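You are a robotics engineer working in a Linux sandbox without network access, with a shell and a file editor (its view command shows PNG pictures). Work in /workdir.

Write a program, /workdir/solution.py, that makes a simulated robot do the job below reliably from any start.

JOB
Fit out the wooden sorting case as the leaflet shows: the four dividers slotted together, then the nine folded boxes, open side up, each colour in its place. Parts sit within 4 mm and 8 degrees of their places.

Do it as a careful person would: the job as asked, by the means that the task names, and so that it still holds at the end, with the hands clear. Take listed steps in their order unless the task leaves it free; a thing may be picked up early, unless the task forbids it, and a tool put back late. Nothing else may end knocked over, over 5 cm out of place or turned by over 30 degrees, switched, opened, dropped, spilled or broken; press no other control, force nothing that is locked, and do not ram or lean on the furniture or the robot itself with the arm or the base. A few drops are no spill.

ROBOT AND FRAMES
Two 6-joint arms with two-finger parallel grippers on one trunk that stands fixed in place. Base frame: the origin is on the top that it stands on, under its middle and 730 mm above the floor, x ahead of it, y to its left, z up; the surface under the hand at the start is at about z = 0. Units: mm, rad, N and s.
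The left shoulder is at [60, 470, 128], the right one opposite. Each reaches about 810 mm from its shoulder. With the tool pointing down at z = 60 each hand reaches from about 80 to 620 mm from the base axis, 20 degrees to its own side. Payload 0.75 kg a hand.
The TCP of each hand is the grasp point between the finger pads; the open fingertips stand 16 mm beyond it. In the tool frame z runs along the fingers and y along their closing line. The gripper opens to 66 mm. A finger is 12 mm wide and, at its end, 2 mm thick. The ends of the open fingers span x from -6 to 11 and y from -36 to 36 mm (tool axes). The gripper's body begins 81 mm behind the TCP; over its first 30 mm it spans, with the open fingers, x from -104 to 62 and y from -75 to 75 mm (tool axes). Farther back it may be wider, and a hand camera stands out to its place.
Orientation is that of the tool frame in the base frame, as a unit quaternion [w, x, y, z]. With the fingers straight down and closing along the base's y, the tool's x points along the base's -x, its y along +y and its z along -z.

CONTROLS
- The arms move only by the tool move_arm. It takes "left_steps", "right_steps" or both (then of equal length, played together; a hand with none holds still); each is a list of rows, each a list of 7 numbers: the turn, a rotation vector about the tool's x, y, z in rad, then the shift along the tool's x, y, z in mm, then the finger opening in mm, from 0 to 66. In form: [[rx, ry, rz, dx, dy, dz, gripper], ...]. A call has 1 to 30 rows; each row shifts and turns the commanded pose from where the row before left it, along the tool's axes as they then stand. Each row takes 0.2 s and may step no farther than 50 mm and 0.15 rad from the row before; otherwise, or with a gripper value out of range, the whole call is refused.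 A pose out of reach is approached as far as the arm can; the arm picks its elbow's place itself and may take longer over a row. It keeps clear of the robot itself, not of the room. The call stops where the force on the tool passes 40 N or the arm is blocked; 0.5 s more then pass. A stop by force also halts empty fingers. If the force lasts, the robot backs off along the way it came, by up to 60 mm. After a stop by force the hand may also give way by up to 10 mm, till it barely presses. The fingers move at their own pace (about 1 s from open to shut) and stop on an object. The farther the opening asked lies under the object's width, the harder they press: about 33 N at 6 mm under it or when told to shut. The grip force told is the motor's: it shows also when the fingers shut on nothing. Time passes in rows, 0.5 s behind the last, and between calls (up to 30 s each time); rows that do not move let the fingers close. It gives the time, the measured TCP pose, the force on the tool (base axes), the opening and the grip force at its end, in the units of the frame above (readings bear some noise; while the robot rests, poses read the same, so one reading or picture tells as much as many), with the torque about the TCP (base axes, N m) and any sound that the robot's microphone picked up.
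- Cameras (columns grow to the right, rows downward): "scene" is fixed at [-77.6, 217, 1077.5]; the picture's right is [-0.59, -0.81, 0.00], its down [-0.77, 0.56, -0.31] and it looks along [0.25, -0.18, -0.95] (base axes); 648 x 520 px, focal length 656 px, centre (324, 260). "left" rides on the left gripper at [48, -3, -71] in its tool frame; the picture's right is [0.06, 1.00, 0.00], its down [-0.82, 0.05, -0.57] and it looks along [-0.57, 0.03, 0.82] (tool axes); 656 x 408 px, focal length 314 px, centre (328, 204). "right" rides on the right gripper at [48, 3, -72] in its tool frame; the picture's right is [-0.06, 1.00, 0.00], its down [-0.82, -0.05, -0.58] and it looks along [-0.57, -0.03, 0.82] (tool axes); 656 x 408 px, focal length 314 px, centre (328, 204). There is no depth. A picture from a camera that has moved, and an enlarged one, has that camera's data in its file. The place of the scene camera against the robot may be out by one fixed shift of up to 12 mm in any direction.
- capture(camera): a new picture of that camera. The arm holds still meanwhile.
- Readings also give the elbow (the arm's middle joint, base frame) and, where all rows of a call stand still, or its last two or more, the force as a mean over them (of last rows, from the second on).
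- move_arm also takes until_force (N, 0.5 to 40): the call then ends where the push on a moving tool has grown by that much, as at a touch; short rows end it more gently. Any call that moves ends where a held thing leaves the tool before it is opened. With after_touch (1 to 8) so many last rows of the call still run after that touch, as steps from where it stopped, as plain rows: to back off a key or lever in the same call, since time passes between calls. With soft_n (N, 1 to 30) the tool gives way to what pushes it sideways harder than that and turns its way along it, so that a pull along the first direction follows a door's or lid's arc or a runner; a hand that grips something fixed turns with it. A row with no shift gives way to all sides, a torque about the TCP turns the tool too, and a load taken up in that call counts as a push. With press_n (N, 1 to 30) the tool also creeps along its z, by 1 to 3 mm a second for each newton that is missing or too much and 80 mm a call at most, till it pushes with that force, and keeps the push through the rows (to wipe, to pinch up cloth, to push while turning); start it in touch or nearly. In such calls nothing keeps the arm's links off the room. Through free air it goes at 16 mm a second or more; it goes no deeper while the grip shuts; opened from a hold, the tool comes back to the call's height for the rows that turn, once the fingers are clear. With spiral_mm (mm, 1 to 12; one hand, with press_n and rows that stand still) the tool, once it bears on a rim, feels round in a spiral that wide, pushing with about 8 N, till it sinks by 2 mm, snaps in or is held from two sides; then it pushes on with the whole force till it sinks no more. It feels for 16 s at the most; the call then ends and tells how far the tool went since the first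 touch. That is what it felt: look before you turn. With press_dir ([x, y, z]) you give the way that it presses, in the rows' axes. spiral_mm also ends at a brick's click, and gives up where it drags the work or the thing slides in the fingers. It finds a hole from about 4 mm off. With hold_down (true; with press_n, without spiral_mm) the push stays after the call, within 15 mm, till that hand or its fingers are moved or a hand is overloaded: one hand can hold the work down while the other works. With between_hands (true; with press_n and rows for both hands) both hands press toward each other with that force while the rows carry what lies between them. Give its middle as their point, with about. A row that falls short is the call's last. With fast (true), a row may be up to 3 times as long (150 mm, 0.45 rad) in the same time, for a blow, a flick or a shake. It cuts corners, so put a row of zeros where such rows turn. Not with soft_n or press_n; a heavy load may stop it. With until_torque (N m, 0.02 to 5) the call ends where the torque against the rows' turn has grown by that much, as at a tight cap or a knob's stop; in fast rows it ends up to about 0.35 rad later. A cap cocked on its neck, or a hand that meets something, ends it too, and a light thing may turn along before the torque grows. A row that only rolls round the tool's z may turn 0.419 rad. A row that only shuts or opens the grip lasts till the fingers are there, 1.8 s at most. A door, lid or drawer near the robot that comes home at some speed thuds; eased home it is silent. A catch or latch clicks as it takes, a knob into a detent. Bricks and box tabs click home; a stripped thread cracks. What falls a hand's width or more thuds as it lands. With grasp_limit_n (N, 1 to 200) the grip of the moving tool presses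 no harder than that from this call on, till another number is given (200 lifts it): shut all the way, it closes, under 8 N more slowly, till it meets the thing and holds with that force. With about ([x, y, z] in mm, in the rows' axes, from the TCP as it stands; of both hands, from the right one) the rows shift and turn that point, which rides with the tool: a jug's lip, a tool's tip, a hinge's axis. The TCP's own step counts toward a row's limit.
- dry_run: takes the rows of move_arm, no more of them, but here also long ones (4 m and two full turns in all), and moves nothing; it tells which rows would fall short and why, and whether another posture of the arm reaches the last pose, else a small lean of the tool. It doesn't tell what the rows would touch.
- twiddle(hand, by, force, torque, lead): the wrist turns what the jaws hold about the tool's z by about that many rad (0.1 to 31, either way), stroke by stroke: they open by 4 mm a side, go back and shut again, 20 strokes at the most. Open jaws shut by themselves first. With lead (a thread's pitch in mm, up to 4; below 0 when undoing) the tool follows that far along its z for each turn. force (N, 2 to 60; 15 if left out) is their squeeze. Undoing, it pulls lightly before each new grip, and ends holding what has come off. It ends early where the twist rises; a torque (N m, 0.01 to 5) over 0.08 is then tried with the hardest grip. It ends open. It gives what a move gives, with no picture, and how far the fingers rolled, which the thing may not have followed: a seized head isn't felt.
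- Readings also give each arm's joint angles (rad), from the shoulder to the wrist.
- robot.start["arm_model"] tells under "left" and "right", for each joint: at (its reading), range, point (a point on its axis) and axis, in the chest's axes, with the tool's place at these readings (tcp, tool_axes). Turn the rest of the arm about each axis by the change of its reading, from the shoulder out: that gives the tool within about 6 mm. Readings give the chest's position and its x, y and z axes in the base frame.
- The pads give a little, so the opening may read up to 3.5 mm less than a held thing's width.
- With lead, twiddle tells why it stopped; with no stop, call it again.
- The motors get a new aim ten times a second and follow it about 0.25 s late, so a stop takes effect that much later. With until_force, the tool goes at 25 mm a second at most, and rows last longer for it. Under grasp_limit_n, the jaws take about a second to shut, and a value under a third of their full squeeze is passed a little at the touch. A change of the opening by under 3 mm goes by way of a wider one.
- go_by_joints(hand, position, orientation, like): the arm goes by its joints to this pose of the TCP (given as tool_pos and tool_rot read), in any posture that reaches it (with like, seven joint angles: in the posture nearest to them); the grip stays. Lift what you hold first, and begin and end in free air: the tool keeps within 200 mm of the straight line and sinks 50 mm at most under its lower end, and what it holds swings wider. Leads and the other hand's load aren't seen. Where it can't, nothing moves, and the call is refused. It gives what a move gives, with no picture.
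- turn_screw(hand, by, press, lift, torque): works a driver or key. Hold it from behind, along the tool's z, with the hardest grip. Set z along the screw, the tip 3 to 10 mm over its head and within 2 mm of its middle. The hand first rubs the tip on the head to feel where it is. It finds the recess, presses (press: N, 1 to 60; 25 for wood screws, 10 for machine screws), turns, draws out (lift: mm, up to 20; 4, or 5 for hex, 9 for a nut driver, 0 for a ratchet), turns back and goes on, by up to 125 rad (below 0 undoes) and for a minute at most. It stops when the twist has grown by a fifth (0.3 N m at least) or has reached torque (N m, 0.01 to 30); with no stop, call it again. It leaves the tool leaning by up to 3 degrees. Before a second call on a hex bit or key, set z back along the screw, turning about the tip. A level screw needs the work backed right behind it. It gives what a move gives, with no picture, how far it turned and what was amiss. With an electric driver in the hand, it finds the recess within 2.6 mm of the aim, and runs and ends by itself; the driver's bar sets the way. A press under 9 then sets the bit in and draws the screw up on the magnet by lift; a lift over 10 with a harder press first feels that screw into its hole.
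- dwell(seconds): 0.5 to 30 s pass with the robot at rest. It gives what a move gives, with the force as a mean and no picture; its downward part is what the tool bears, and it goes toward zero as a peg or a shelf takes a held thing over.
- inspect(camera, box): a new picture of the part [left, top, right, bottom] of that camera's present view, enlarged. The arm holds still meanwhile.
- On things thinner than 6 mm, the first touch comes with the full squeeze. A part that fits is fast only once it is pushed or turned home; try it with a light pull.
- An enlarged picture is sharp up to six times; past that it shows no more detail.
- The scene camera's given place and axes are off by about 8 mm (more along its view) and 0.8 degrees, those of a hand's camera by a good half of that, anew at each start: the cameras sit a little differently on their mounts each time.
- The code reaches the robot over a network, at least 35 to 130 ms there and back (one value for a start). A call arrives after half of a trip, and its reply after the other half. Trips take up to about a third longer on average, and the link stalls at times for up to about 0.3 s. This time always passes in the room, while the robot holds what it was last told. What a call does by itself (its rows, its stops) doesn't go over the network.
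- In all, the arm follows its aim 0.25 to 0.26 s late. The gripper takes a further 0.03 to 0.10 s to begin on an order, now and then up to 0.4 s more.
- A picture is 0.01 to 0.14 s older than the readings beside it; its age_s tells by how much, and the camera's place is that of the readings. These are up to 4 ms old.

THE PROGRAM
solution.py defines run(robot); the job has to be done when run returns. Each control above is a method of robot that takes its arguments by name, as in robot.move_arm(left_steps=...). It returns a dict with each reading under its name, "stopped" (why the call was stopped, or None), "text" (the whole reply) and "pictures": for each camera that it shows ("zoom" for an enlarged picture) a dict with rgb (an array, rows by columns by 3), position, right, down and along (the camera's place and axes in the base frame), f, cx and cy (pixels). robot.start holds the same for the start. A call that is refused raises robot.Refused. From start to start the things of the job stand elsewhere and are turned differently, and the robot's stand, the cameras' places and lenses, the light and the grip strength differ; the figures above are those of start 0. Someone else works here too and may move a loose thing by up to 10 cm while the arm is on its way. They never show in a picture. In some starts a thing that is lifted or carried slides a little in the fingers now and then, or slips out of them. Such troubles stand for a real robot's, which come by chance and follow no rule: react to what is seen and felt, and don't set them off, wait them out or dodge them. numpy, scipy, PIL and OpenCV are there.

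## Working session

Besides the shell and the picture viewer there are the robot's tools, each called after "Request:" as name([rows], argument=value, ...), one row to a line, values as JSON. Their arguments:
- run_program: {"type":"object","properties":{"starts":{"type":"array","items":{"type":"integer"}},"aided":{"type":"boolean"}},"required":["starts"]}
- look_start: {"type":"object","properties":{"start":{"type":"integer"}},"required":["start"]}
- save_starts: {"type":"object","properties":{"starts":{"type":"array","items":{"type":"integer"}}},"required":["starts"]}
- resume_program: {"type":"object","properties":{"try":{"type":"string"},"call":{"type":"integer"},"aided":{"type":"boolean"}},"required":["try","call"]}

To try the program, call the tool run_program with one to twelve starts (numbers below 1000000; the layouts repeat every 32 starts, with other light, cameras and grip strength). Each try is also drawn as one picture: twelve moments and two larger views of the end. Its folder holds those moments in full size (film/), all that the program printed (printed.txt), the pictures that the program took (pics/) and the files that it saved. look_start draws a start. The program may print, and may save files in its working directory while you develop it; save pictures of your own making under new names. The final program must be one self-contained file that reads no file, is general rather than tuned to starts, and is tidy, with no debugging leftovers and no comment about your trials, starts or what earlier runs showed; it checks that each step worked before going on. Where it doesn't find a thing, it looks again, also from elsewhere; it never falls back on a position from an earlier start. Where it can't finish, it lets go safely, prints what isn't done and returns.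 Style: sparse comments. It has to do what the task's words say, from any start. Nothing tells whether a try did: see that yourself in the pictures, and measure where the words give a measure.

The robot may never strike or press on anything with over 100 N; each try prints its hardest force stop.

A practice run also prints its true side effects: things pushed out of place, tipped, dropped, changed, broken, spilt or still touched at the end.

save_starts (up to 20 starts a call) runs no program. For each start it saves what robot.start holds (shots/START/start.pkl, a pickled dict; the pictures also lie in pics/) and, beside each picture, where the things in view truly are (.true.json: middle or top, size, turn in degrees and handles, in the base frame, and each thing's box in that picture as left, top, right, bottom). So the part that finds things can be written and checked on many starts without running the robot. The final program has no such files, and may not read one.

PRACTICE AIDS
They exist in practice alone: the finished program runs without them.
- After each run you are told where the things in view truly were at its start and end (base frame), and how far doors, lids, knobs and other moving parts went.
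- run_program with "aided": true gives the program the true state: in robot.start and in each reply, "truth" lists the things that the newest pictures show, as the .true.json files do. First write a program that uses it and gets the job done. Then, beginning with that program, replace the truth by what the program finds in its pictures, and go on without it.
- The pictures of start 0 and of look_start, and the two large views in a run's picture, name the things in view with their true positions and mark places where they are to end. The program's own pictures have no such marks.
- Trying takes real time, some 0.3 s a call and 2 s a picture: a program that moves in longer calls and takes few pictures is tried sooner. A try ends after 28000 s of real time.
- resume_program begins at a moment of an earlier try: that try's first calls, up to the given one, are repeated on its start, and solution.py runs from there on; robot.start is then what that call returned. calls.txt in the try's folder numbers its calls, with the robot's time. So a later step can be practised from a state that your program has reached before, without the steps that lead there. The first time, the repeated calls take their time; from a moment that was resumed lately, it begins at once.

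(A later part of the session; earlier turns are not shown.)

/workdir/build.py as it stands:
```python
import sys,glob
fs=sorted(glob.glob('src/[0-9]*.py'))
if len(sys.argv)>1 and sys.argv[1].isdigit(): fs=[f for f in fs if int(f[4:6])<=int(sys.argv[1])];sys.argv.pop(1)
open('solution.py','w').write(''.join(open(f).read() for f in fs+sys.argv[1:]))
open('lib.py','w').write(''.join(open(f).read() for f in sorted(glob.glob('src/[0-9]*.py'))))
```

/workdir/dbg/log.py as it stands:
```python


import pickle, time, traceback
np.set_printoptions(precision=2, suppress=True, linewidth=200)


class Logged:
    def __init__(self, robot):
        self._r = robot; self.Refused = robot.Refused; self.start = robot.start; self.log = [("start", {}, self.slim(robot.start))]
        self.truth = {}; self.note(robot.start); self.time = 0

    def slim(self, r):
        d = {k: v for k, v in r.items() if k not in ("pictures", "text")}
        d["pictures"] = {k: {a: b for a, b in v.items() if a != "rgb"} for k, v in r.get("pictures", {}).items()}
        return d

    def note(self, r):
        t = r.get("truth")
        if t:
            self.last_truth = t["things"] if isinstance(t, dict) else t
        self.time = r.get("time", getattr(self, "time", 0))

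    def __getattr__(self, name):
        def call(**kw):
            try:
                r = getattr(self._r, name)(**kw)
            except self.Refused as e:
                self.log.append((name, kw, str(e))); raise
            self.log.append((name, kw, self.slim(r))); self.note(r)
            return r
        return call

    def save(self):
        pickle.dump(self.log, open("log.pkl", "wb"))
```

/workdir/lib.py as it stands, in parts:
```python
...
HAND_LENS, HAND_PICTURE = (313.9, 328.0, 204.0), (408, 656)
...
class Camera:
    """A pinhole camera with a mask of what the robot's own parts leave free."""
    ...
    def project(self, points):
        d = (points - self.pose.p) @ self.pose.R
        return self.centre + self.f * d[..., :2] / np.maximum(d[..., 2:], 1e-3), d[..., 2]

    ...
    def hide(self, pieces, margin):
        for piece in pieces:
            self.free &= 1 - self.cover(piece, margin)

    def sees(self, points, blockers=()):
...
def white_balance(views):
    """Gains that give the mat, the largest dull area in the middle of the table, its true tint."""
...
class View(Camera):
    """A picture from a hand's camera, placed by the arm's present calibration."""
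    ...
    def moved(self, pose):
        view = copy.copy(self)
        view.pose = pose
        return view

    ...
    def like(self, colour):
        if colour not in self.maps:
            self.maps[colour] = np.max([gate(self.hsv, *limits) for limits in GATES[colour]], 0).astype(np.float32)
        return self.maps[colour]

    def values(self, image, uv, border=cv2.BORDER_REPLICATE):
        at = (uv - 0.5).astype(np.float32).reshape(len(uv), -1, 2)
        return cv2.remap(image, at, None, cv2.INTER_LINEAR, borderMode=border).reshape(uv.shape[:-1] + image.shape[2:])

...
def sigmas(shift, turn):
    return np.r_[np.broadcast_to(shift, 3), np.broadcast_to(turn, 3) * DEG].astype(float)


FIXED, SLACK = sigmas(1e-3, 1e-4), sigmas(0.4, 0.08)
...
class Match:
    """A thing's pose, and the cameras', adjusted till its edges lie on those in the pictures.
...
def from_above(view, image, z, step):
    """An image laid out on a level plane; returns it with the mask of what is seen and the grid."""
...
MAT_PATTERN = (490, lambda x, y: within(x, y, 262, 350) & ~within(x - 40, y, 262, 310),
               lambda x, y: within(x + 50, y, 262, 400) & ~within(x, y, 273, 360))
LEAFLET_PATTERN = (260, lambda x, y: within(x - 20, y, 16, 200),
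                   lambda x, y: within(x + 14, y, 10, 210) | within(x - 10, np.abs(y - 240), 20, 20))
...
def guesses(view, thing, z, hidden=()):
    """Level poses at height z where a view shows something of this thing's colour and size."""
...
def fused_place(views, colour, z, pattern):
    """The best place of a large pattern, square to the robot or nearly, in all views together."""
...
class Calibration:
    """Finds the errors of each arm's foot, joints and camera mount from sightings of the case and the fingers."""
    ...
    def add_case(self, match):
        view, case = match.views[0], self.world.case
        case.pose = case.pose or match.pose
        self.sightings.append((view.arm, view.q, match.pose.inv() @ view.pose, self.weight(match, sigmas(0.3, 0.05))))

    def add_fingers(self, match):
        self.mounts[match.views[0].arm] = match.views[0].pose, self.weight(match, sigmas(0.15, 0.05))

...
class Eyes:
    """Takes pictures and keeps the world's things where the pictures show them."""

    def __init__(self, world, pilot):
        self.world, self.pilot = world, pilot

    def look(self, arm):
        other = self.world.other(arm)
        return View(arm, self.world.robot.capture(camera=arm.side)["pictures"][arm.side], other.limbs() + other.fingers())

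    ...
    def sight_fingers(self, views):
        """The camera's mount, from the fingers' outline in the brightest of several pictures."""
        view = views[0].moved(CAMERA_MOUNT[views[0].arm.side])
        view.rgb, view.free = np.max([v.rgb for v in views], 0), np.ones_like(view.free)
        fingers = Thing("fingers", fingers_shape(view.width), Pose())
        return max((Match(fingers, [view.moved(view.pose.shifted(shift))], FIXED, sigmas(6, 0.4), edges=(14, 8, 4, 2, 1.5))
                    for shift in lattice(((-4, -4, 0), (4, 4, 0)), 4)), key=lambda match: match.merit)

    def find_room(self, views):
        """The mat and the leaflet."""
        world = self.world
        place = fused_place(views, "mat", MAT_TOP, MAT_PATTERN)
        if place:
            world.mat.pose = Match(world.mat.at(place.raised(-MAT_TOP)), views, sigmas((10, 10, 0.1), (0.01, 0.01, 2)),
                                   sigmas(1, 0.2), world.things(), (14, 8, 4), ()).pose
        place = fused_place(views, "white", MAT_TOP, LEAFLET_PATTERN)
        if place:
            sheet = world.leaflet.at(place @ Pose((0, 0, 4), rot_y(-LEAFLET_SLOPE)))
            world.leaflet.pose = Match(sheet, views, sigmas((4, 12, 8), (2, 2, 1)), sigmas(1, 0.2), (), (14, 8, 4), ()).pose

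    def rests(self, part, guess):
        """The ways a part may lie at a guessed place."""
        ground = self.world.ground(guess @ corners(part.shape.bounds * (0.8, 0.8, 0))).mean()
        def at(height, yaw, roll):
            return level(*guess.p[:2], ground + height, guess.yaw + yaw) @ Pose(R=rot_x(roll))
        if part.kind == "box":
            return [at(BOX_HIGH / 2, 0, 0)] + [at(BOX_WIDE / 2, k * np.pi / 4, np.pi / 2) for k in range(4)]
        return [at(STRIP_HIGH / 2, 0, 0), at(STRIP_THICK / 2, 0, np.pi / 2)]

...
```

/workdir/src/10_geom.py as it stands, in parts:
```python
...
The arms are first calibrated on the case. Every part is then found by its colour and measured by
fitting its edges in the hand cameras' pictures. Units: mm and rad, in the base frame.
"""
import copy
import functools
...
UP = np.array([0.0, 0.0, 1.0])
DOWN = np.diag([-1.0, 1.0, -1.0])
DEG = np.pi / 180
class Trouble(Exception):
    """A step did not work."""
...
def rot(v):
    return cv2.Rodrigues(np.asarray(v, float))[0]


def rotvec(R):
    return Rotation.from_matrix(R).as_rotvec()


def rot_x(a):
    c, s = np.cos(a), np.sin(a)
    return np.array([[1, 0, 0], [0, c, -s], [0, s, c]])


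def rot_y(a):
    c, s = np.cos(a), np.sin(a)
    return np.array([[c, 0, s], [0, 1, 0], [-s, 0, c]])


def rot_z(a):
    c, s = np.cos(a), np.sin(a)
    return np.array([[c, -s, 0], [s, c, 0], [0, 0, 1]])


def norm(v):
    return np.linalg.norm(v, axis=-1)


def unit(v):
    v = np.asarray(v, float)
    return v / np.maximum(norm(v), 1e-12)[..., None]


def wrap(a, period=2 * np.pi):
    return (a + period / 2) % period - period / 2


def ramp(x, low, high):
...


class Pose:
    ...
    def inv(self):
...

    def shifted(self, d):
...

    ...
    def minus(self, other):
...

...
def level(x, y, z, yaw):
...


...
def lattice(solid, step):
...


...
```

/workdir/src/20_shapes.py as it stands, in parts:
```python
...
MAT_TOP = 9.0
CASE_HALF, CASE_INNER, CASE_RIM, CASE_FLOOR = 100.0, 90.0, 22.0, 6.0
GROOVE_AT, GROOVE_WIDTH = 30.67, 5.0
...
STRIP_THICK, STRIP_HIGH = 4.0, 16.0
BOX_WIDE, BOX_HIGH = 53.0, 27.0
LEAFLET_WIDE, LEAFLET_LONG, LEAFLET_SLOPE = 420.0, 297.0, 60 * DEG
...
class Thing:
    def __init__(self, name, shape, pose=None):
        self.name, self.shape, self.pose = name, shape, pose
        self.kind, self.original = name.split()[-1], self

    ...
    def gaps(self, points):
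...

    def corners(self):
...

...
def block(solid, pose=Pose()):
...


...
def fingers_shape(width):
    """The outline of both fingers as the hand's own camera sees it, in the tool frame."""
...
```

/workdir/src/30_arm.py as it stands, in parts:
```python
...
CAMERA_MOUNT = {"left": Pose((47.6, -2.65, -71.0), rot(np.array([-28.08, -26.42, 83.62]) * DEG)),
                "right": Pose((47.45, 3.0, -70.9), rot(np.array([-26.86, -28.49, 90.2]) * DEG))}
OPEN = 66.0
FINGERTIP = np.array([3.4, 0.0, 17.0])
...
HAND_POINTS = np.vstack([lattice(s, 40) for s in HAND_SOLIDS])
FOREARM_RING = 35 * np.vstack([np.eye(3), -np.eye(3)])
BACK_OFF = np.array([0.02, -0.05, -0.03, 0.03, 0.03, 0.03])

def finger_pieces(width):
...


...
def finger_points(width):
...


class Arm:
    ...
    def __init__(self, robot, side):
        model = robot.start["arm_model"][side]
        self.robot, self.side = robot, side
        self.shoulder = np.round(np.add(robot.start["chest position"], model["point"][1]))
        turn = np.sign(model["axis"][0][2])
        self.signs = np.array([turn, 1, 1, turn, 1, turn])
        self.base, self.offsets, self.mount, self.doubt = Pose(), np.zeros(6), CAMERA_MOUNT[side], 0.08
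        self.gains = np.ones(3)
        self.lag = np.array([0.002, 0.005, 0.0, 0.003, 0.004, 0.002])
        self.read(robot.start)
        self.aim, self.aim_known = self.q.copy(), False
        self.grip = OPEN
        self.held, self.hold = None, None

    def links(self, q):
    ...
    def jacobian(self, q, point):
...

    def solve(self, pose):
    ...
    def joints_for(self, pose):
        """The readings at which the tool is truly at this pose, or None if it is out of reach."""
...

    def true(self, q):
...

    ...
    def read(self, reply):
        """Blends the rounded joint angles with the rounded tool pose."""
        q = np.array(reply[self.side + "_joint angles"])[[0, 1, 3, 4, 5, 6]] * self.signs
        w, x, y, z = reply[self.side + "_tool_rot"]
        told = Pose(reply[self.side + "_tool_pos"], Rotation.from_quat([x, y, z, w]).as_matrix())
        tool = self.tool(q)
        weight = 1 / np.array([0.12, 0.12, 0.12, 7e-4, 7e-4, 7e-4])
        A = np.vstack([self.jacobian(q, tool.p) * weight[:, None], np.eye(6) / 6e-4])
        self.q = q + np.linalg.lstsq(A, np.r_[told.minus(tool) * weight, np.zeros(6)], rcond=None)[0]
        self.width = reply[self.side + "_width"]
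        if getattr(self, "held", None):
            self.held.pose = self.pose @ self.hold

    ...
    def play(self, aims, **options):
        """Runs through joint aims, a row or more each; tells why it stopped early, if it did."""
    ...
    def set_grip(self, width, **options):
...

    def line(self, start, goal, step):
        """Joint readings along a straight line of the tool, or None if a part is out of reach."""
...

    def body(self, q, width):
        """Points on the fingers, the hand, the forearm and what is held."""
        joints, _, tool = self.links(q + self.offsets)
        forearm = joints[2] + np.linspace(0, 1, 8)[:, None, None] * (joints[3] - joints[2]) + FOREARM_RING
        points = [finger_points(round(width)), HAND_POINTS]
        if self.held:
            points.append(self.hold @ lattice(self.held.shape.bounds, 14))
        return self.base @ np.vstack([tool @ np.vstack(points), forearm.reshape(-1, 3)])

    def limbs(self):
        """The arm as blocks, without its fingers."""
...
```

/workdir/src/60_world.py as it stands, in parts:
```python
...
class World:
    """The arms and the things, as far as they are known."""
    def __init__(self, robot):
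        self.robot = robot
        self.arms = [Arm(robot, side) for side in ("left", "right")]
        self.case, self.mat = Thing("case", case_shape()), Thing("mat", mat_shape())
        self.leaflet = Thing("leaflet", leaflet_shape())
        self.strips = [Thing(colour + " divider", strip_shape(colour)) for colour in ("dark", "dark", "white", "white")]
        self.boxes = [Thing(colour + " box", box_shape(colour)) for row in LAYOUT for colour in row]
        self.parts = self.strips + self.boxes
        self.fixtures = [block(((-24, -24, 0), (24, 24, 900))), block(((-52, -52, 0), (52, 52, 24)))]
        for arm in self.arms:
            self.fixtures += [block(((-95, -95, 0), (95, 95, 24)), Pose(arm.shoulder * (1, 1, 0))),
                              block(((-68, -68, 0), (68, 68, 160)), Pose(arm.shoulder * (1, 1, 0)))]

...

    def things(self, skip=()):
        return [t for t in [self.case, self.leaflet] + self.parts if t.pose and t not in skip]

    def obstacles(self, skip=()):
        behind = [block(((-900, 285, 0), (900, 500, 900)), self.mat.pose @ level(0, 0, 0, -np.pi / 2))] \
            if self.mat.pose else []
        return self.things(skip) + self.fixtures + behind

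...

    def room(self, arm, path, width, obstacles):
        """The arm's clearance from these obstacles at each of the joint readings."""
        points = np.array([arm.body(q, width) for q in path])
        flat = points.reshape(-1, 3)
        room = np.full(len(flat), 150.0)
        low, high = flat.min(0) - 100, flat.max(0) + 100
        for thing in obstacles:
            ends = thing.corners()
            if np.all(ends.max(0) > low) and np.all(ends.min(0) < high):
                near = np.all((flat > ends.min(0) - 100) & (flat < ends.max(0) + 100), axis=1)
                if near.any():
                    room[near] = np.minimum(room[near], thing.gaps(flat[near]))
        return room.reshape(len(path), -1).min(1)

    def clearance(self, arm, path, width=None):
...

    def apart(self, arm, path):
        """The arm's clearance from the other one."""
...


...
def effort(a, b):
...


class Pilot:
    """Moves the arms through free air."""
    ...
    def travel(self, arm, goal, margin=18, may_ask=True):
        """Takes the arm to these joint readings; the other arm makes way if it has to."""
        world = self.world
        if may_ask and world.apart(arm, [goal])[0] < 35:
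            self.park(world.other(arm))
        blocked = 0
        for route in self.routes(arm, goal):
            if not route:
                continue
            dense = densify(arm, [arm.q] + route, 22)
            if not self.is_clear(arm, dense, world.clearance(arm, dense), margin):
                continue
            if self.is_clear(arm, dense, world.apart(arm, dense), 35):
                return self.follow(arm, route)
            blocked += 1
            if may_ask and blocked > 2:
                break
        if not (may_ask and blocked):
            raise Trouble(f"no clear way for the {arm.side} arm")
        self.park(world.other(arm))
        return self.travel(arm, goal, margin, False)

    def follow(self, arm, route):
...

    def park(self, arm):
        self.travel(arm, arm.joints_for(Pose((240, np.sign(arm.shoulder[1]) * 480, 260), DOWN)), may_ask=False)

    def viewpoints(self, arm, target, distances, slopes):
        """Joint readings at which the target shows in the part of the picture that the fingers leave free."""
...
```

View /workdir/v/b.png

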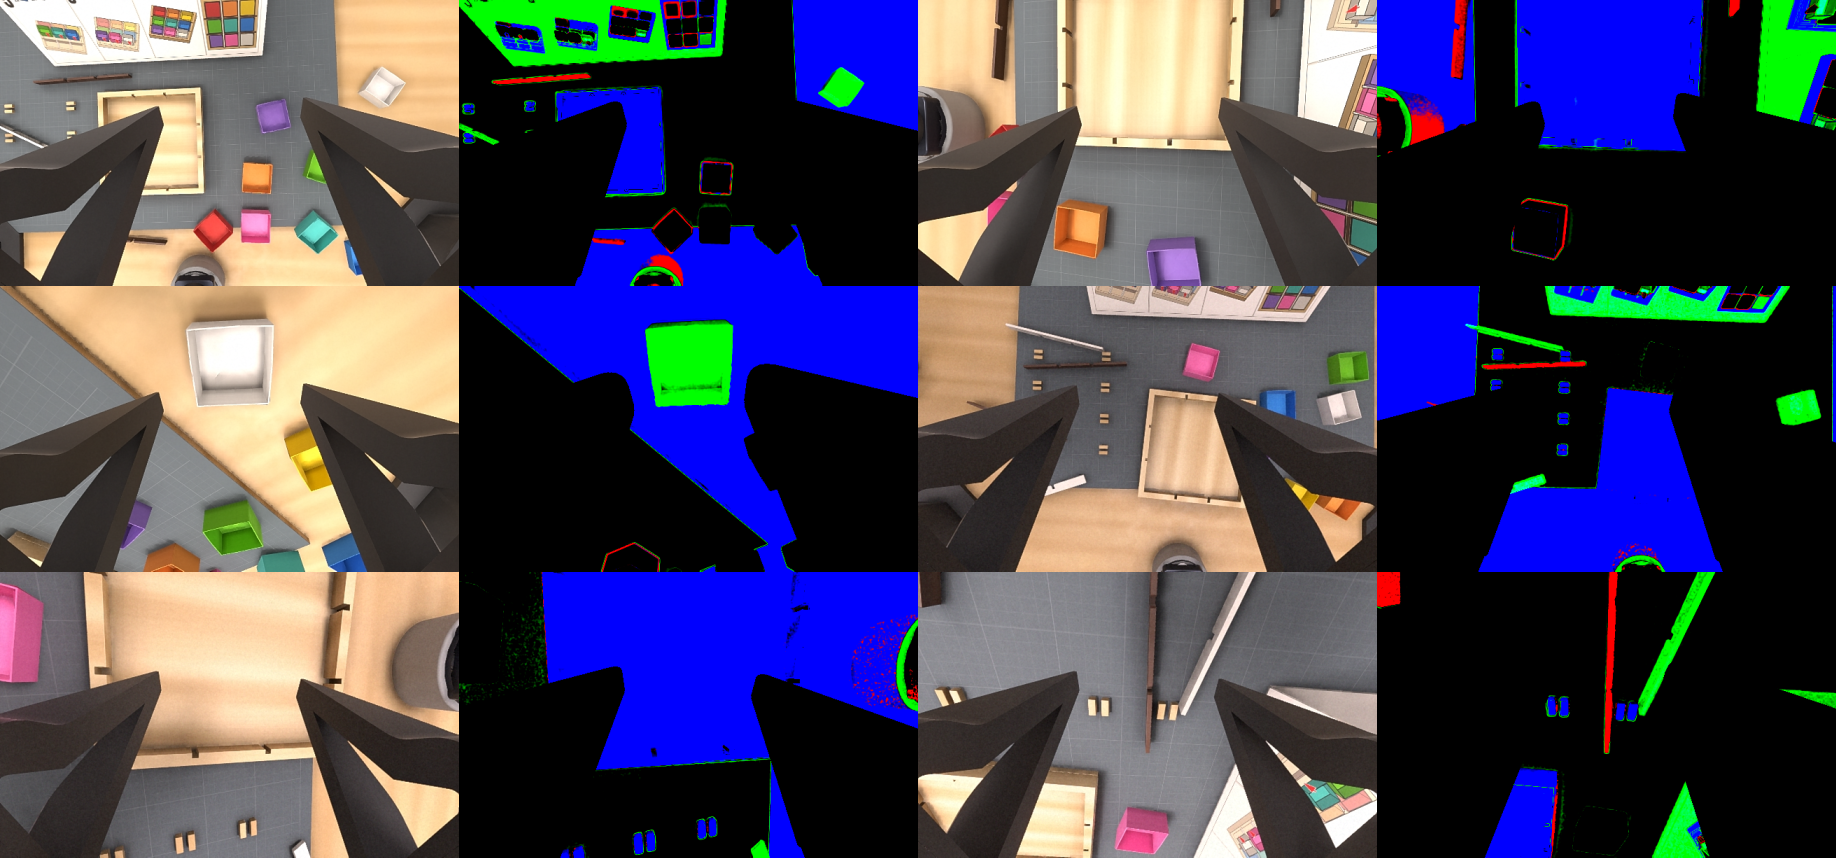

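```bash
cd /workdir && cat > src/70_eyes.py <<'E'


# ---------------------------------------------------------------- looking

SURVEY = np.array([[-1.32, 0.19, 1.02, 0.6, 1.73, 1.98], [-0.94, -0.33, 1.61, 0.62, 1.75, 1.82],
                   [0.4, -0.81, 1.9, -0.48, 1.65, -2.36]])
LOOSE = {"case": sigmas((12, 12, 2), (1, 1, 5)), "box": sigmas((12, 12, 6), (10, 10, 20)),
         "divider": sigmas((15, 6, 6), (5, 4, 4))}
NEARBY = {"case": sigmas((3, 3, 1.5), (0.4, 0.4, 1)), "box": sigmas(3, 4), "divider": sigmas((6, 3, 3), (3, 1.5, 1.5))}
QUARTER = level(0, 0, 0, np.pi / 2)


def believable(match):
    support, fill, count = {"case": (0.72, 0.5, 50), "box": (0.5, 0.6, 14), "divider": (0.48, 0.5, 22)}[match.thing.kind]
    return match.support > support and match.count >= count and match.fill > fill


def overlap(a, b):
    return np.mean(b.gaps(a.pose @ a.shape.core) < 2) > 0.4


def quarters(pose, like):
    """The pose of a square thing, turned by quarters so that it comes nearest to another."""
    return pose @ level(0, 0, 0, np.round((like.yaw - pose.yaw) / (np.pi / 2)) * np.pi / 2)


class Eyes:
    """Takes pictures and keeps the world's things where the pictures show them."""

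    def __init__(self, world, pilot):
        self.world, self.pilot = world, pilot

    def look(self, arm, points=None):
        """A picture, enlarged around some points if they are given."""
        robot, other = self.world.robot, self.world.other(arm)
        if points is None:
            picture = robot.capture(camera=arm.side)["pictures"][arm.side]
        else:
            uv = self.preview(arm, arm.q).project(points)[0]
            size = np.array(HAND_PICTURE[::-1])
            low, high = np.clip(uv.min(0) - 12, 0, size - 60), np.clip(uv.max(0) + 12, 60, size)
            picture = robot.inspect(camera=arm.side, box=np.r_[low, high].round().tolist())["pictures"]["zoom"]
        return View(arm, picture, other.limbs() + other.fingers())

    def preview(self, arm, q):
        camera = Camera(arm.mount, HAND_LENS, HAND_PICTURE)
        camera.hide(finger_pieces(arm.width), 6)
        camera.pose = arm.true(q) @ arm.mount
        return camera

    def blockers(self, thing):
        return self.world.things([thing]) + self.world.fixtures

    def vantage(self, arm, points, distances, slopes, cost, blockers=(), margin=35, enough=0.9):
        """The cheapest clear joint readings from which the camera sees enough of some points."""
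        camera, best = self.preview(arm, arm.q), (0.4 * enough, None)
        for q in sorted(self.pilot.viewpoints(arm, points.mean(0), distances, slopes), key=cost):
            camera.pose = arm.true(q) @ arm.mount
            if camera.sees(points).mean() <= best[0]:
                continue
            share = camera.sees(points, blockers).mean()
            if share > best[0] and self.world.clearance(arm, [q])[0] > margin and \
                    (not self.world.other(arm).busy or self.world.apart(arm, [q])[0] > 55):
                best = share, q
                if share >= enough:
                    break
        if best[1] is None:
            raise Trouble(f"the {arm.side} camera finds no place to look from")
        return best[1]

    # ------------------------------------------------------------ getting its bearings

    def survey(self, arm):
        views = []
        for q in SURVEY * (1 if arm.shoulder[1] > 0 else np.array([-1, 1, 1, -1, 1, -1])):
            self.pilot.travel(arm, q)
            views.append(self.look(arm))
        return views

    def sight_fingers(self, views):
        """The camera's mount, from the fingers' outline in the brightest of several pictures."""
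        view = views[0].moved(CAMERA_MOUNT[views[0].arm.side])
        view.rgb, view.free = np.max([v.rgb for v in views], 0), np.ones_like(view.free)
        fingers = Thing("fingers", fingers_shape(view.width), Pose())
        return max((Match(fingers, [view.moved(view.pose.shifted(shift))], FIXED, sigmas(6, 0.4), edges=(14, 8, 4, 2, 1.5))
                    for shift in lattice(((-4, -4, 0), (4, 4, 0)), 4)), key=lambda match: match.merit)

    def sight_case(self, view):
        """The camera's place against the case, however far off it may be; None if the case isn't clear."""
        case, blockers = self.world.case, self.blockers(self.world.case)

        def fit(pose, start, outline, edges):
            return Match(case.at(pose), [start], FIXED, sigmas(25, 4), blockers, outline, edges + (3, 2, 1.5))

        places = [level(*guess.p[:2], MAT_TOP, guess.yaw) for guess in guesses(view, case, MAT_TOP + CASE_RIM - 4)]
        places = [quarters(place, case.pose) for place in places] + [case.pose] if case.pose else places
        matches = [fit(place, view, *reaches) for place in places for reaches in (((20, 12, 6), (4,)), ((), (12, 8, 5)))]
        for _ in range(2):
            best = max(matches, key=lambda match: match.merit, default=None)
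            if not best or best.support > 0.93:
                break
            matches = [best] + [fit(best.pose @ Pose(shift), best.views[0], (), (7, 5))
                                for shift in lattice(((-8, -8, 0), (8, 8, 0)), 8)]
        best = max(matches, key=lambda match: match.merit, default=None)
        return best if best and best.support > 0.82 and best.count > 80 else None

    def calibrate(self, calibration, views):
        """Adds what some views show of the case; returns how strongly they confirm where its deep grooves are."""
        votes = 0
        for view in views:
            view.place()
            match = self.sight_case(view)
            if match:
                calibration.add_case(match)
                calibration.solve()
                votes += match.merit - Match(match.thing.at(match.pose @ QUARTER), match.views, FIXED, SLACK, match.blockers).merit
        return votes

    def telling_view(self, calibration, arm):
        """The view of the case that tells most about the arm's errors, for little travel."""
        doubt, scale = np.linalg.inv(calibration.information), 1 / sigmas(0.6, 0.1)

        def cost(q):
            J = calibration.jacobian(arm, q) * scale[:, None]
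            return 1.2 * effort(q, arm.q) + 3 * max(abs(q[3]) - 0.8, 0) - np.linalg.slogdet(np.eye(6) + J @ doubt @ J.T)[1]

        case = self.world.case
        return self.vantage(arm, case.pose @ case.shape.core, (240, 300), (90, 72, 55), cost, margin=60, enough=0.6)

    def get_bearings(self):
        """Calibrates both arms and finds everything; tells whether the sightings of the case agree."""
        world, calibration, views, votes = self.world, Calibration(self.world), [], 0
        for thing in [world.case] + world.parts:
            thing.pose = None
        for arm in world.arms:
            self.pilot.park(world.other(arm))
            own = self.survey(arm)
            arm.gains = white_balance(own)
            fingers = self.sight_fingers(own)
            if fingers.support > 0.7:
                calibration.add_fingers(fingers)
                calibration.solve()
                arm.doubt = 0.014
            votes += self.calibrate(calibration, own)
            views += own
        if not world.case.pose:
            return False
        self.find_room(views)
        for arm in world.arms[::-1]:
            for _ in range(9):
                if sum(sighting[0] is arm for sighting in calibration.sightings) < 7:
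                    self.pilot.travel(arm, self.telling_view(calibration, arm), 45)
                    votes += self.calibrate(calibration, [self.look(arm)])
            self.pilot.park(arm)
        if votes < 0:
            world.case.pose = world.case.pose @ QUARTER
        self.find_room(views)
        for part in world.boxes + world.strips:
            self.find(part, views)
        self.find_bumps(views)
        return all(sum(s[0] is arm and misfit < 60 for s, misfit in zip(calibration.sightings, calibration.misfits)) >= 5
                   for arm in world.arms)

    def find_room(self, views):
        """The mat and the leaflet."""
        world = self.world
        for view in views:
            view.place()
        place = fused_place(views, "mat", MAT_TOP, MAT_PATTERN)
        if place:
            mat = Match(world.mat.at(place.raised(-MAT_TOP)), views, sigmas((10, 10, 0.1), (0.01, 0.01, 2)),
                        sigmas(1, 0.2), world.things(), (14, 8, 4), ())
            world.mat.pose = mat.pose
        place = fused_place(views, "white", MAT_TOP, LEAFLET_PATTERN)
        if place:
            sheet = world.leaflet.at(place @ Pose((0, 0, 4), rot_y(-LEAFLET_SLOPE)))
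            world.leaflet.pose = Match(sheet, views, sigmas((4, 12, 8), (2, 2, 1)), sigmas(1, 0.2), (), (14, 8, 4), ()).pose

    def find_bumps(self, views):
        """The small wooden holders on the mat."""
        world, found, seen = self.world, 0, 0
        for view in views:
            wood, shown, grid = from_above(view, view.like("wood"), MAT_TOP + 4, 3.0)
            found, seen = found + wood, seen + shown
        _, _, stats, centres = cv2.connectedComponentsWithStats((found > 0.4 * seen + 0.1).astype(np.uint8))
        places = [grid[0, 0] * (1, 1, 0) + (3 * x, 3 * y, MAT_TOP) for (x, y), s in zip(centres, stats)
                  if 6 < s[cv2.CC_STAT_AREA] and max(s[2:4]) < 13]
        world.bumps = [block(((-10, -10, 0), (10, 10, 6)), Pose(p)) for p in places
                       if world.ground(p) > 0 and all(thing.gaps(p[None])[0] > 12 for thing in world.things(world.strips))]

    # ------------------------------------------------------------ finding and following things

    def rests(self, part, guess):
        """The ways a part may lie at a guessed place."""
        def at(height, yaw=0.0, roll=0.0):
            return level(*guess.p[:2], ground + height, guess.yaw + yaw) @ Pose(R=rot_x(roll))

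        ground = self.world.ground(guess @ corners(part.shape.bounds * (0.8, 0.8, 0))).mean()
        if part.kind == "case":
            return [quarters(at(0), part.pose)]
        if part.kind == "box":
            return [at(BOX_HIGH / 2)] + [at(BOX_WIDE / 2, k * np.pi / 4, np.pi / 2) for k in range(4)]
        return [at(STRIP_HIGH / 2), at(STRIP_THICK / 2, 0, np.pi / 2)]

    def refine(self, thing, pose, views, spread, outline):
        """Fits a thing from a first pose, either way up; the right way up has the benefit of the doubt."""
        blockers = self.blockers(thing) if thing.kind != "case" else self.around_case(pose)
        views = [view for view in views if view.sees(pose @ thing.shape.core, blockers).mean() > 0.2]
        if not views:
            return None
        match = Match(thing.at(pose), views, spread, SLACK, blockers, outline)
        if thing.kind == "case":
            return match
        turned = Match(thing.at(match.pose @ Pose(R=rot_x(np.pi))), views, NEARBY[thing.kind], SLACK, blockers)
        return max(match, turned, key=lambda m: m.merit + 0.04 * m.count * m.pose.R[2, 2])

    def around_case(self, pose):
        """What may hide the case's edges, were it at this pose."""
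        world = self.world
        return [t.at(pose @ world.seats[t]) if t in world.seats else t for t in self.blockers(world.case)]

    def find(self, thing, views):
        """Looks for a thing everywhere in the views; tells whether it was found."""
        world, matches, explained = self.world, [], []
        alike = [t for t in world.things([thing]) if t.shape.colour == thing.shape.colour or t is world.leaflet]
        for view in views:
            for guess in guesses(view, thing, 18, alike):
                if any(norm(guess.p - g.p) < 12 and (thing.kind != "divider" or abs(wrap(guess.yaw - g.yaw, np.pi)) < 0.1)
                       for g in explained):
                    continue
                raised = thing.kind != "case" and world.case.gaps(guess @ lattice(thing.shape.bounds, 30)).min() < 25
                for pose, lift in itertools.product(self.rests(thing, guess), (0, 10, 22) if raised else (0,)):
                    sight = pose.p - view.pose.p
                    pose = pose.shifted(sight / sight[2] * lift)
                    match = self.refine(thing, pose, views, LOOSE[thing.kind], (12, 7, 4))
                    if match and believable(match) and not any(overlap(match.thing, other) for other in alike):
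                        matches.append(match)
                        explained.append(guess)
        if matches:
            world.put(thing, max(matches, key=lambda match: match.merit * match.fill - match.strain / 2).pose)
        return bool(matches)

    def track(self, thing, views):
        """Measures a thing that should be about where it was; tells whether it is."""
        matches = [self.refine(thing, thing.pose, views, NEARBY[thing.kind], ()),
                   self.refine(thing, thing.pose, views, LOOSE[thing.kind], (9, 5, 3))] if thing.pose else []
        matches = [match for match in matches if match and believable(match)]
        if matches:
            self.world.put(thing, max(matches, key=lambda match: match.support).pose)
        return bool(matches)

    def locate(self, thing, arm=None):
        """Looks at a thing, from several places if need be; returns the view that shows it, if one does."""
        world, before = self.world, []
        free = [a for a in world.arms if not a.busy]
        for distance in (230, 330, 400) if thing.pose else ():
            arm = arm or min(free, key=lambda a: norm(thing.pose.p - a.shoulder))
            self.open_wide(arm)
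            spot = thing.pose.p

            def cost(q):
                sight = unit((arm.true(q) @ arm.mount).p - spot)
                return effort(q, arm.q) + 1.5 * (1 - sight[2]) + sum(2 * ramp(sight @ old, 0.8, 0.97) for old in before)

            points = thing.pose @ thing.shape.core
            self.pilot.travel(arm, self.vantage(arm, points, (distance + 50 * (thing.kind == "case"),), (90, 75, 58), cost,
                                                [t for t in self.blockers(thing) if t not in world.seats]), 25)
            view = self.look(arm)
            before.append(unit(view.pose.p - spot))
            if self.track(thing, [view]) or self.find(thing, [view]):
                return view
        for arm in free:
            self.open_wide(arm)
            if self.find(thing, self.survey(arm)):
                return None
        raise Trouble(f"the {thing.name} is not to be seen")

    def open_wide(self, arm):
        if arm.grip < OPEN:
            arm.set_grip(OPEN)

    def review(self, view, skip):
        """Notices other loose parts that a view shows to have been moved."""
        world = self.world
        for part in world.parts:
            if part.pose and part not in skip and part not in world.seats and norm(part.pose.p - view.pose.p) < 330:
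                points = part.pose @ part.shape.core
                seen = view.sees(points, self.blockers(part))
                near = cv2.dilate(view.like(part.shape.colour), np.ones((13, 13)))
                if seen.mean() > 0.4 and view.values(near, view.project(points[seen])[0][:, None]).mean() < 0.5:
                    if not self.find(part, [view]):
                        world.strays.add(part)
E
python - <<'E'
s=open('src/60_world.py').read()
s=s.replace("        self.fixtures = [block","        self.seats, self.strays, self.bumps = {}, set(), []\n        self.fixtures = [block",1)
s=s.replace('''    def things(self''','''    def put(self, thing, pose):
        """Notes a thing's pose; what is seated in the case goes with it."""
        thing.pose = pose
        self.strays.discard(thing)
        if thing is self.case:
            for part, seat in self.seats.items():
                part.pose = pose @ seat

    def things(self''')
s=s.replace("return self.things(skip) + self.fixtures + behind","return self.things(skip) + self.fixtures + self.bumps + behind")
s=s.replace('''    def room(self, arm, path, width, obstacles):
        """The arm's clearance from these obstacles at each of the joint readings."""
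        points = np.array([arm.body(q, width) for q in path])
''','''    def room(self, arm, path, width, obstacles, laden=True):
        """The arm's clearance from these obstacles at each of the joint readings; all but the fingers need more."""
        points = np.array([arm.body(q, width, laden) for q in path])
''').replace("        return room.reshape(len(path), -1).min(1)","        room = room.reshape(len(path), -1)\n        room[:, -BULKY_POINTS:] -= 8\n        return room.min(1)")
s=s.replace('''        if may_ask and world.apart(arm, [goal])[0] < 35:''','''        may_ask = may_ask and not world.other(arm).busy
        if may_ask and world.apart(arm, [goal])[0] < 35:''')
s=s.replace('''    def park(self, arm):''','''    def settle(self, arm, pose, tolerance, tries=4, away=UP, lever=60):
        """Eases the tool to a pose, always from the same side, and learns by how much its joints lag."""
        q, high = arm.joints_for(pose), arm.joints_for(pose.shifted(20 * away))
        if q is None or high is None:
            raise Trouble(f"the {arm.side} arm does not reach")
        back = high - q + BACK_OFF * np.array([1, 0, 0, -1, 0, 1]) ** (arm.shoulder[1] < 0)
        for attempt in range(tries):
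            self.follow(arm, [q + back * share for share in (1, 1, 0.5, 0.2, 0.07, 0)])
            miss = pose.inv() @ arm.pose
            off = arm.pose @ FINGERTIP - pose @ FINGERTIP
            arm.lag += (arm.q - q) * (0.6 if norm(off) < 1.5 else 1)
            if max(norm(np.cross(off, away)), abs(off @ away) / 2, lever * abs(rotvec(miss.R)[2])) < tolerance:
                break

    def slide(self, arm, pose, step=8, ease=True, **options):
        """Moves the aim by as much as the tool has to go, in a straight line."""
        path = arm.line(arm.pose, pose, step)
        if not path:
            raise Trouble(f"the {arm.side} arm does not reach")
        lag = arm.q - arm.aim
        if ease:
            last = ([arm.q] + path)[-2]
            path[-1:] = [last + (path[-1] - last) * share for share in (0.6, 0.88, 1)]
        return arm.play([q - lag for q in path], **options)

    def park(self, arm):''')
s=s.replace("back = high - q + BACK_OFF * np.array([1, 0, 0, -1, 0, 1]) ** (arm.shoulder[1] < 0)","back = high - q + BACK_OFF")
open('src/60_world.py','w').write(s)
s=open('src/30_arm.py').read()
s=s.replace("BACK_OFF = np.array([0.02, -0.05, -0.03, 0.03, 0.03, 0.03])","BULKY_POINTS = len(HAND_POINTS) + 8 * len(FOREARM_RING)\nBACK_OFF = np.array([0.016, 0, 0, 0.025, 0, 0.03])")
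s=s.replace("def body(self, q, width):","def body(self, q, width, laden):")
s=s.replace('''        points = [finger_points(round(width)), HAND_POINTS]
        if self.held:
            points.append(self.hold @ lattice(self.held.shape.bounds, 14))
''','''        points = [finger_points(round(width)), HAND_POINTS]
        if self.held and laden:
            points.insert(0, self.hold @ lattice(self.held.shape.bounds, 14))
''')
s=s.replace("        self.held, self.hold = None, None\n","")
s=s.replace("        self.read(robot.start)\n","        self.held, self.hold, self.busy = None, None, False\n        self.read(robot.start)\n").replace('if getattr(self, "held", None):','if self.held:')
open('src/30_arm.py','w').write(s)
s=open('src/20_shapes.py').read()
s=s.replace("        self.kind, self.original = name.split()[-1], self","        self.kind = name.split()[-1]")
open('src/20_shapes.py','w').write(s)
E
cat > src/80_hands.py <<'E'


# ---------------------------------------------------------------- picking up and putting down

HOVER = 65.0
Grasp = collections.namedtuple("Grasp", "pose span opening cost")
Plan = collections.namedtuple("Plan", "cost arm grasp target")


def tool_at(tip, R):
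    return Pose(tip, R) @ Pose(-FINGERTIP)


def lifted(pose, height):
    """The tool drawn back upward in the plane of its pads."""
    across = pose.R[:, 1]
    return pose.shifted(unit(UP - across * across[2]) * height)


def box_grasps(leans):
    return [Grasp(tool_at((0, 0, 4), rot_z(k * np.pi / 2) @ DOWN @ rot_y(lean * DEG)), BOX_WIDE, opening,
                  abs(lean) / 20 + (OPEN - opening) / 6)
            for k in range(4) for lean in leans for opening in (OPEN, 59)]


def upright_grasps(alongs=(0, -13, 13, -52, 52)):
    return [Grasp(tool_at((along, 0, 0), rot_z(k * np.pi) @ DOWN @ rot_y(lean * DEG)), STRIP_THICK, 16,
                  abs(lean) / 15 + abs(along) / 18)
            for k in range(2) for lean in (0, -18, 18) for along in alongs]


def flat_grasps():
    return [Grasp(tool_at((along, -1.5 * side, 0), rot_x(-side * np.pi / 2) @ rot_z(k * np.pi) @ DOWN @ rot_y(lean * DEG)),
                  STRIP_HIGH, 30, abs(lean) / 10 + abs(abs(along) - 48) / 15)
            for side in (-1, 1) for k in range(2) for lean in (0, -15, 15) for along in (-66, -48, 48, 66)]


class Hands:
    def __init__(self, world, pilot, eyes):
        self.world, self.pilot, self.eyes = world, pilot, eyes

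    def awkwardness(self, arm, pose, width, part, least=1.5):
        """What it costs to come down to a tool pose; infinite if it cannot be done."""
        if pose.R[2, 2] > -0.55:
            return np.inf
        path = [arm.joints_for(lifted(pose, height)) for height in (0, 8, 18, 35, HOVER)]
        if any(q is None for q in path) or np.abs(path[0] - path[-1]).max() > 0.6:
            return np.inf
        world = self.world
        room = world.room(arm, path, width, world.obstacles([part]), False).min()
        lowest = arm.body(path[0], width, False)[-BULKY_POINTS:, 2].min()
        if room < least or lowest < MAT_TOP + 8:
            return np.inf
        q = path[-1]
        return 3 * ramp(-room, -9, 2) + 4 * ramp(-q[2], -0.8, -0.33) + ramp(q[2], 2.4, 2.8) + ramp(abs(q[5]), 2.5, 2.95)

    def place_cost(self, arm, hold, span, part, target):
        return self.awkwardness(arm, target @ hold.inv(), span + 4, part, -1.5)

    def plan(self, part, pose, grasps, targets, arms):
        """The best way for one of the arms to take a part from this pose to one of the targets, if there is one."""
        best = Plan(np.inf, None, None, None)
        for arm, grasp in itertools.product(arms, sorted(grasps, key=lambda g: g.cost)):
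            if grasp.cost < best.cost:
                cost = grasp.cost + self.awkwardness(arm, pose @ grasp.pose, grasp.opening, part)
                for target in targets:
                    if cost < best.cost:
                        total = cost
                        if target:
                            total += self.place_cost(arm, grasp.pose.inv(), grasp.span, part, target) + \
                                0.1 * norm(rotvec(target.R @ pose.R.T))
                        best = min(best, Plan(total, arm, grasp, target), key=lambda plan: plan.cost)
        return best if best.arm else None

    def pick(self, part, planner):
        """Goes over a part, measures it there and takes it; planner() gives the plan for where it now lies."""
        world, pilot, eyes = self.world, self.pilot, self.eyes
        views = []
        for _ in range(5):
            plan, before = planner(), part.pose
            if part.kind == "divider" and not views:
                views = [view for view in [eyes.locate(part, plan.arm)] if view]
                plan, before = planner(), part.pose
            arm = plan.arm
            eyes.open_wide(arm)
            pilot.travel(arm, arm.joints_for(lifted(part.pose @ plan.grasp.pose, HOVER)))
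            view = eyes.look(arm)
            if not eyes.track(part, [v for v in views if v.arm is arm] + [view]) or not eyes.shows(part, view):
                if not eyes.find(part, [view]):
                    eyes.locate(part, arm)
                views = []
                continue
            eyes.review(view, [part])
            strays = [stray for stray in world.strays if norm(stray.pose.p - part.pose.p) < 220]
            for stray in strays:
                eyes.locate(stray, arm)
            change = part.pose.minus(before)
            pose = part.pose @ plan.grasp.pose
            if not strays and norm(change[:3]) < 15 and norm(change[3:]) < 12 * DEG and \
                    self.awkwardness(arm, pose, plan.grasp.opening, part, 0.5) < np.inf:
                self.take(arm, part, plan.grasp)
                return plan
        raise Trouble(f"the {part.name} could not be measured")

    def take(self, arm, part, grasp, away=None):
        pilot, pose = self.pilot, part.pose @ grasp.pose
        arm.grip = grasp.opening
        away = lifted(pose, 1).p - pose.p if away is None else away
        pilot.settle(arm, pose.shifted(away * 24), 1.2, away=away)
        stopped = pilot.slide(arm, pose)
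        if stopped:
            raise Trouble(f"the way down to the {part.name} is blocked: {stopped}")
        self.shut(arm, part, grasp)
        pilot.slide(arm, pose.shifted(away * 45), 12, False)
        self.check_grip(arm)

    def shut(self, arm, part, grasp):
        arm.set_grip(0, grasp_limit_n=SQUEEZE[part.kind])
        arm.held, arm.hold, arm.span, arm.busy = part, arm.pose.inv() @ part.pose, grasp.span, True
        across = np.argmax(np.abs(arm.hold.R[1]))
        axis = arm.hold.R[:, across] * np.sign(arm.hold.R[1, across])
        arm.hold = Pose(arm.hold.p * (1, 0, 1), rot(np.cross(axis, (0, 1, 0))) @ arm.hold.R)
        self.world.seats.pop(part, None)
        self.check_grip(arm)

    def check_grip(self, arm):
        part = arm.held
        if not arm.span - min(4.5, 0.8 * arm.span) < arm.width < arm.span + 4:
            part.pose = Pose(part.pose.p * (1, 1, 0) + UP * 22, part.pose.R)
            arm.held = None
            raise Trouble(f"the {part.name} is not in the fingers")

    def check_hold(self, arm, view):
        """Measures how a part lies in the hand."""
        part = arm.held
        self.check_grip(arm)
        match = Match(part.at(arm.true(view.q) @ arm.hold), [view], sigmas(4, 5), sigmas(0.1, 0.02), (), (7, 4))
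        if believable(match):
            arm.hold = arm.true(view.q).inv() @ match.pose
            part.pose = arm.pose @ arm.hold
        return match

    def carry(self, arm, pose):
        q = arm.joints_for(pose)
        if q is None:
            raise Trouble(f"the {arm.side} arm does not reach")
        self.pilot.travel(arm, q, 14)
        self.check_grip(arm)

    def release(self, arm, extra):
        """Opens a little, and draws the hand up."""
        arm.held = None
        arm.set_grip(min(arm.width + extra, OPEN))
        self.withdraw(arm)

    def withdraw(self, arm, height=HOVER):
        pose = arm.pose
        for share in (1, 0.6, 0.3):
            if arm.line(pose, lifted(pose, height * share), 12):
                self.pilot.slide(arm, lifted(pose, height * share), 12, False)
                break
        arm.busy = bool(arm.held)
E
sed -i 's/^import copy/import collections\nimport copy/' src/10_geom.py
sed -i 's/^HOVER = 65.0/HOVER = 65.0\nSQUEEZE = {"box": 8, "divider": 14}/' src/80_hands.py
python - <<'E'
s=open('src/70_eyes.py').read()
s=s.replace('''            if part.pose and part not in skip and part not in world.seats and norm(part.pose.p - view.pose.p) < 330:
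                points = part.pose @ part.shape.core
                seen = view.sees(points, self.blockers(part))
                near = cv2.dilate(view.like(part.shape.colour), np.ones((13, 13)))
                if seen.mean() > 0.4 and view.values(near, view.project(points[seen])[0][:, None]).mean() < 0.5:
                    if not self.find(part, [view]):
                        world.strays.add(part)
''','''            if part.pose and part not in skip and part not in world.seats and norm(part.pose.p - view.pose.p) < 330 \\
                    and not self.shows(part, view, 13) and not self.find(part, [view]):
                world.strays.add(part)

    def shows(self, part, view, tolerance=3):
        """False if the view should show a part's colour at its place and does not."""
        points = part.pose @ part.shape.core
        seen = view.sees(points, self.blockers(part))
        near = cv2.dilate(view.like(part.shape.colour), np.ones((tolerance, tolerance)))
        return seen.mean() < 0.3 or view.values(near, view.project(points[seen])[0][:, None]).mean() > 0.6
''')
open('src/70_eyes.py','w').write(s)
E
cat > dbg/exp1.py <<'E'


def run(robot):
    robot = Logged(robot)
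    try:
        w = World(robot); p = Pilot(w); e = Eyes(w, p); h = Hands(w, p, e)
        ok = e.get_bearings()
        print(ok, robot.time, w.case.pose.p, w.case.pose.yaw / DEG, [t.name for t in w.parts if not t.pose], len(w.bumps))
        for s, g in zip(w.strips[:2], (-1, 1)):
            if s.pose.R[2, 2] < .9: continue
            T = lambda: [w.case.pose @ level(0, g * GROOVE_AT, CASE_FLOOR + 8, k * np.pi) for k in (0, 1)]
            plan = h.pick(s, lambda: h.plan(s, s.pose, upright_grasps(), T(), w.arms)); arm = plan.arm; o = w.other(arm)
            print("picked", arm.side, arm.width, robot.time, arm.hold.p, rotvec(arm.hold.R) / DEG)
            target = plan.target; rel = w.case.pose.inv() @ target
            h.carry(arm, target.raised(50) @ arm.hold.inv())
            pts = np.vstack([target.raised(z) @ lattice(((x - 12, -8, 8), (x + 12, 8, 8)), 12) for x in (-88, 88) for z in (0, 17)])
            p.settle(arm, target.raised(28) @ arm.hold.inv(), 1.5, 2)
            q = e.vantage(o, pts, (260, 320), (42, 55), lambda q: effort(q, o.q) * .3 + 2 * abs(unit((o.true(q) @ o.mount).p - target.p) @ target.R[:, 0]), arm.limbs() + arm.fingers() + [w.leaflet] + w.fixtures, enough=1)
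            p.travel(o, q, 25); o.busy = True
            def meas(tag, spread=sigmas(2, (1, 1, 1))):
                v = e.look(o, np.vstack([w.case.corners(), s.corners()]))
                a = e.track(w.case, [v]); m = Match(s, [v], spread, sigmas(.01, .001), [w.case], (5, 3), (3, 2, 1.5, 1.5))
                r = (w.case.pose @ rel).inv() @ m.pose
                print(tag, a, "%.2f" % m.support, r @ (-96.5, 0, 0), r @ (96.5, 0, 0), "roll %.1f w %.1f" % (rotvec(r.R)[0] / DEG, arm.width), m.doubt[:3])
                s.pose = m.pose
                return r
            for z in (28, 19, 18, 18, 18):
                p.settle(arm, (w.case.pose @ rel).raised(z) @ arm.hold.inv(), .4, 3, lever=96)
                pred = (w.case.pose @ rel).inv() @ s.pose; print("  pred", pred @ (-96.5, 0, 0), pred @ (96.5, 0, 0))
                r = meas(z); arm.hold = arm.pose.inv() @ s.pose
                if z == 18 and max(abs(r @ (-96.5, 0, 0))[1], abs(r @ (96.5, 0, 0))[1], abs(r.p[0])) < .5: break
            arm.held = None; arm.set_grip(5.5); print("w", arm.width)
            def state(tag):
                best = None; v = e.look(o, np.vstack([w.case.corners(), s.corners()])); e.track(w.case, [v]); t = w.case.pose @ rel
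                ms = [Match(s.at(t @ Pose((0, 0, (a + b) / 2), rot_y((a - b) / 193))), [v], sigmas(2, (5, 1, 1)), sigmas(.01, .001), [w.case], (), (4, 3, 2, 1.5)) for a in (0, 16) for b in (0, 16)]
                m = max(ms, key=lambda m: m.merit); r = t.inv() @ m.pose; s.pose = m.pose
                print(tag, "%.2f" % m.support, r @ (-96.5, 0, 0), r @ (96.5, 0, 0), "roll %.1f" % (rotvec(r.R)[0] / DEG))
                return r
            r = state("open")
            if r.p[2] > 2:
                p.slide(arm, arm.pose.raised(-8)); c = arm.pose; side = (w.case.pose @ rel).R[:, 1]
                for d in (2.5, -2.5, 0): p.slide(arm, c.shifted(side * d), .8, False); print("  sweep", (arm.pose.p - c.p) @ side)
                r = state("swept")
            h.release(arm, 5); o.busy = False
            state("end"); w.seats[s] = w.case.pose.inv() @ s.pose
        print("done", robot.time)
    except Exception:
        print(traceback.format_exc()[-900:])
    robot.save()
E
python build.py dbg/log.py dbg/exp1.py && python -c "import solution"
```

```text
(no output)
```

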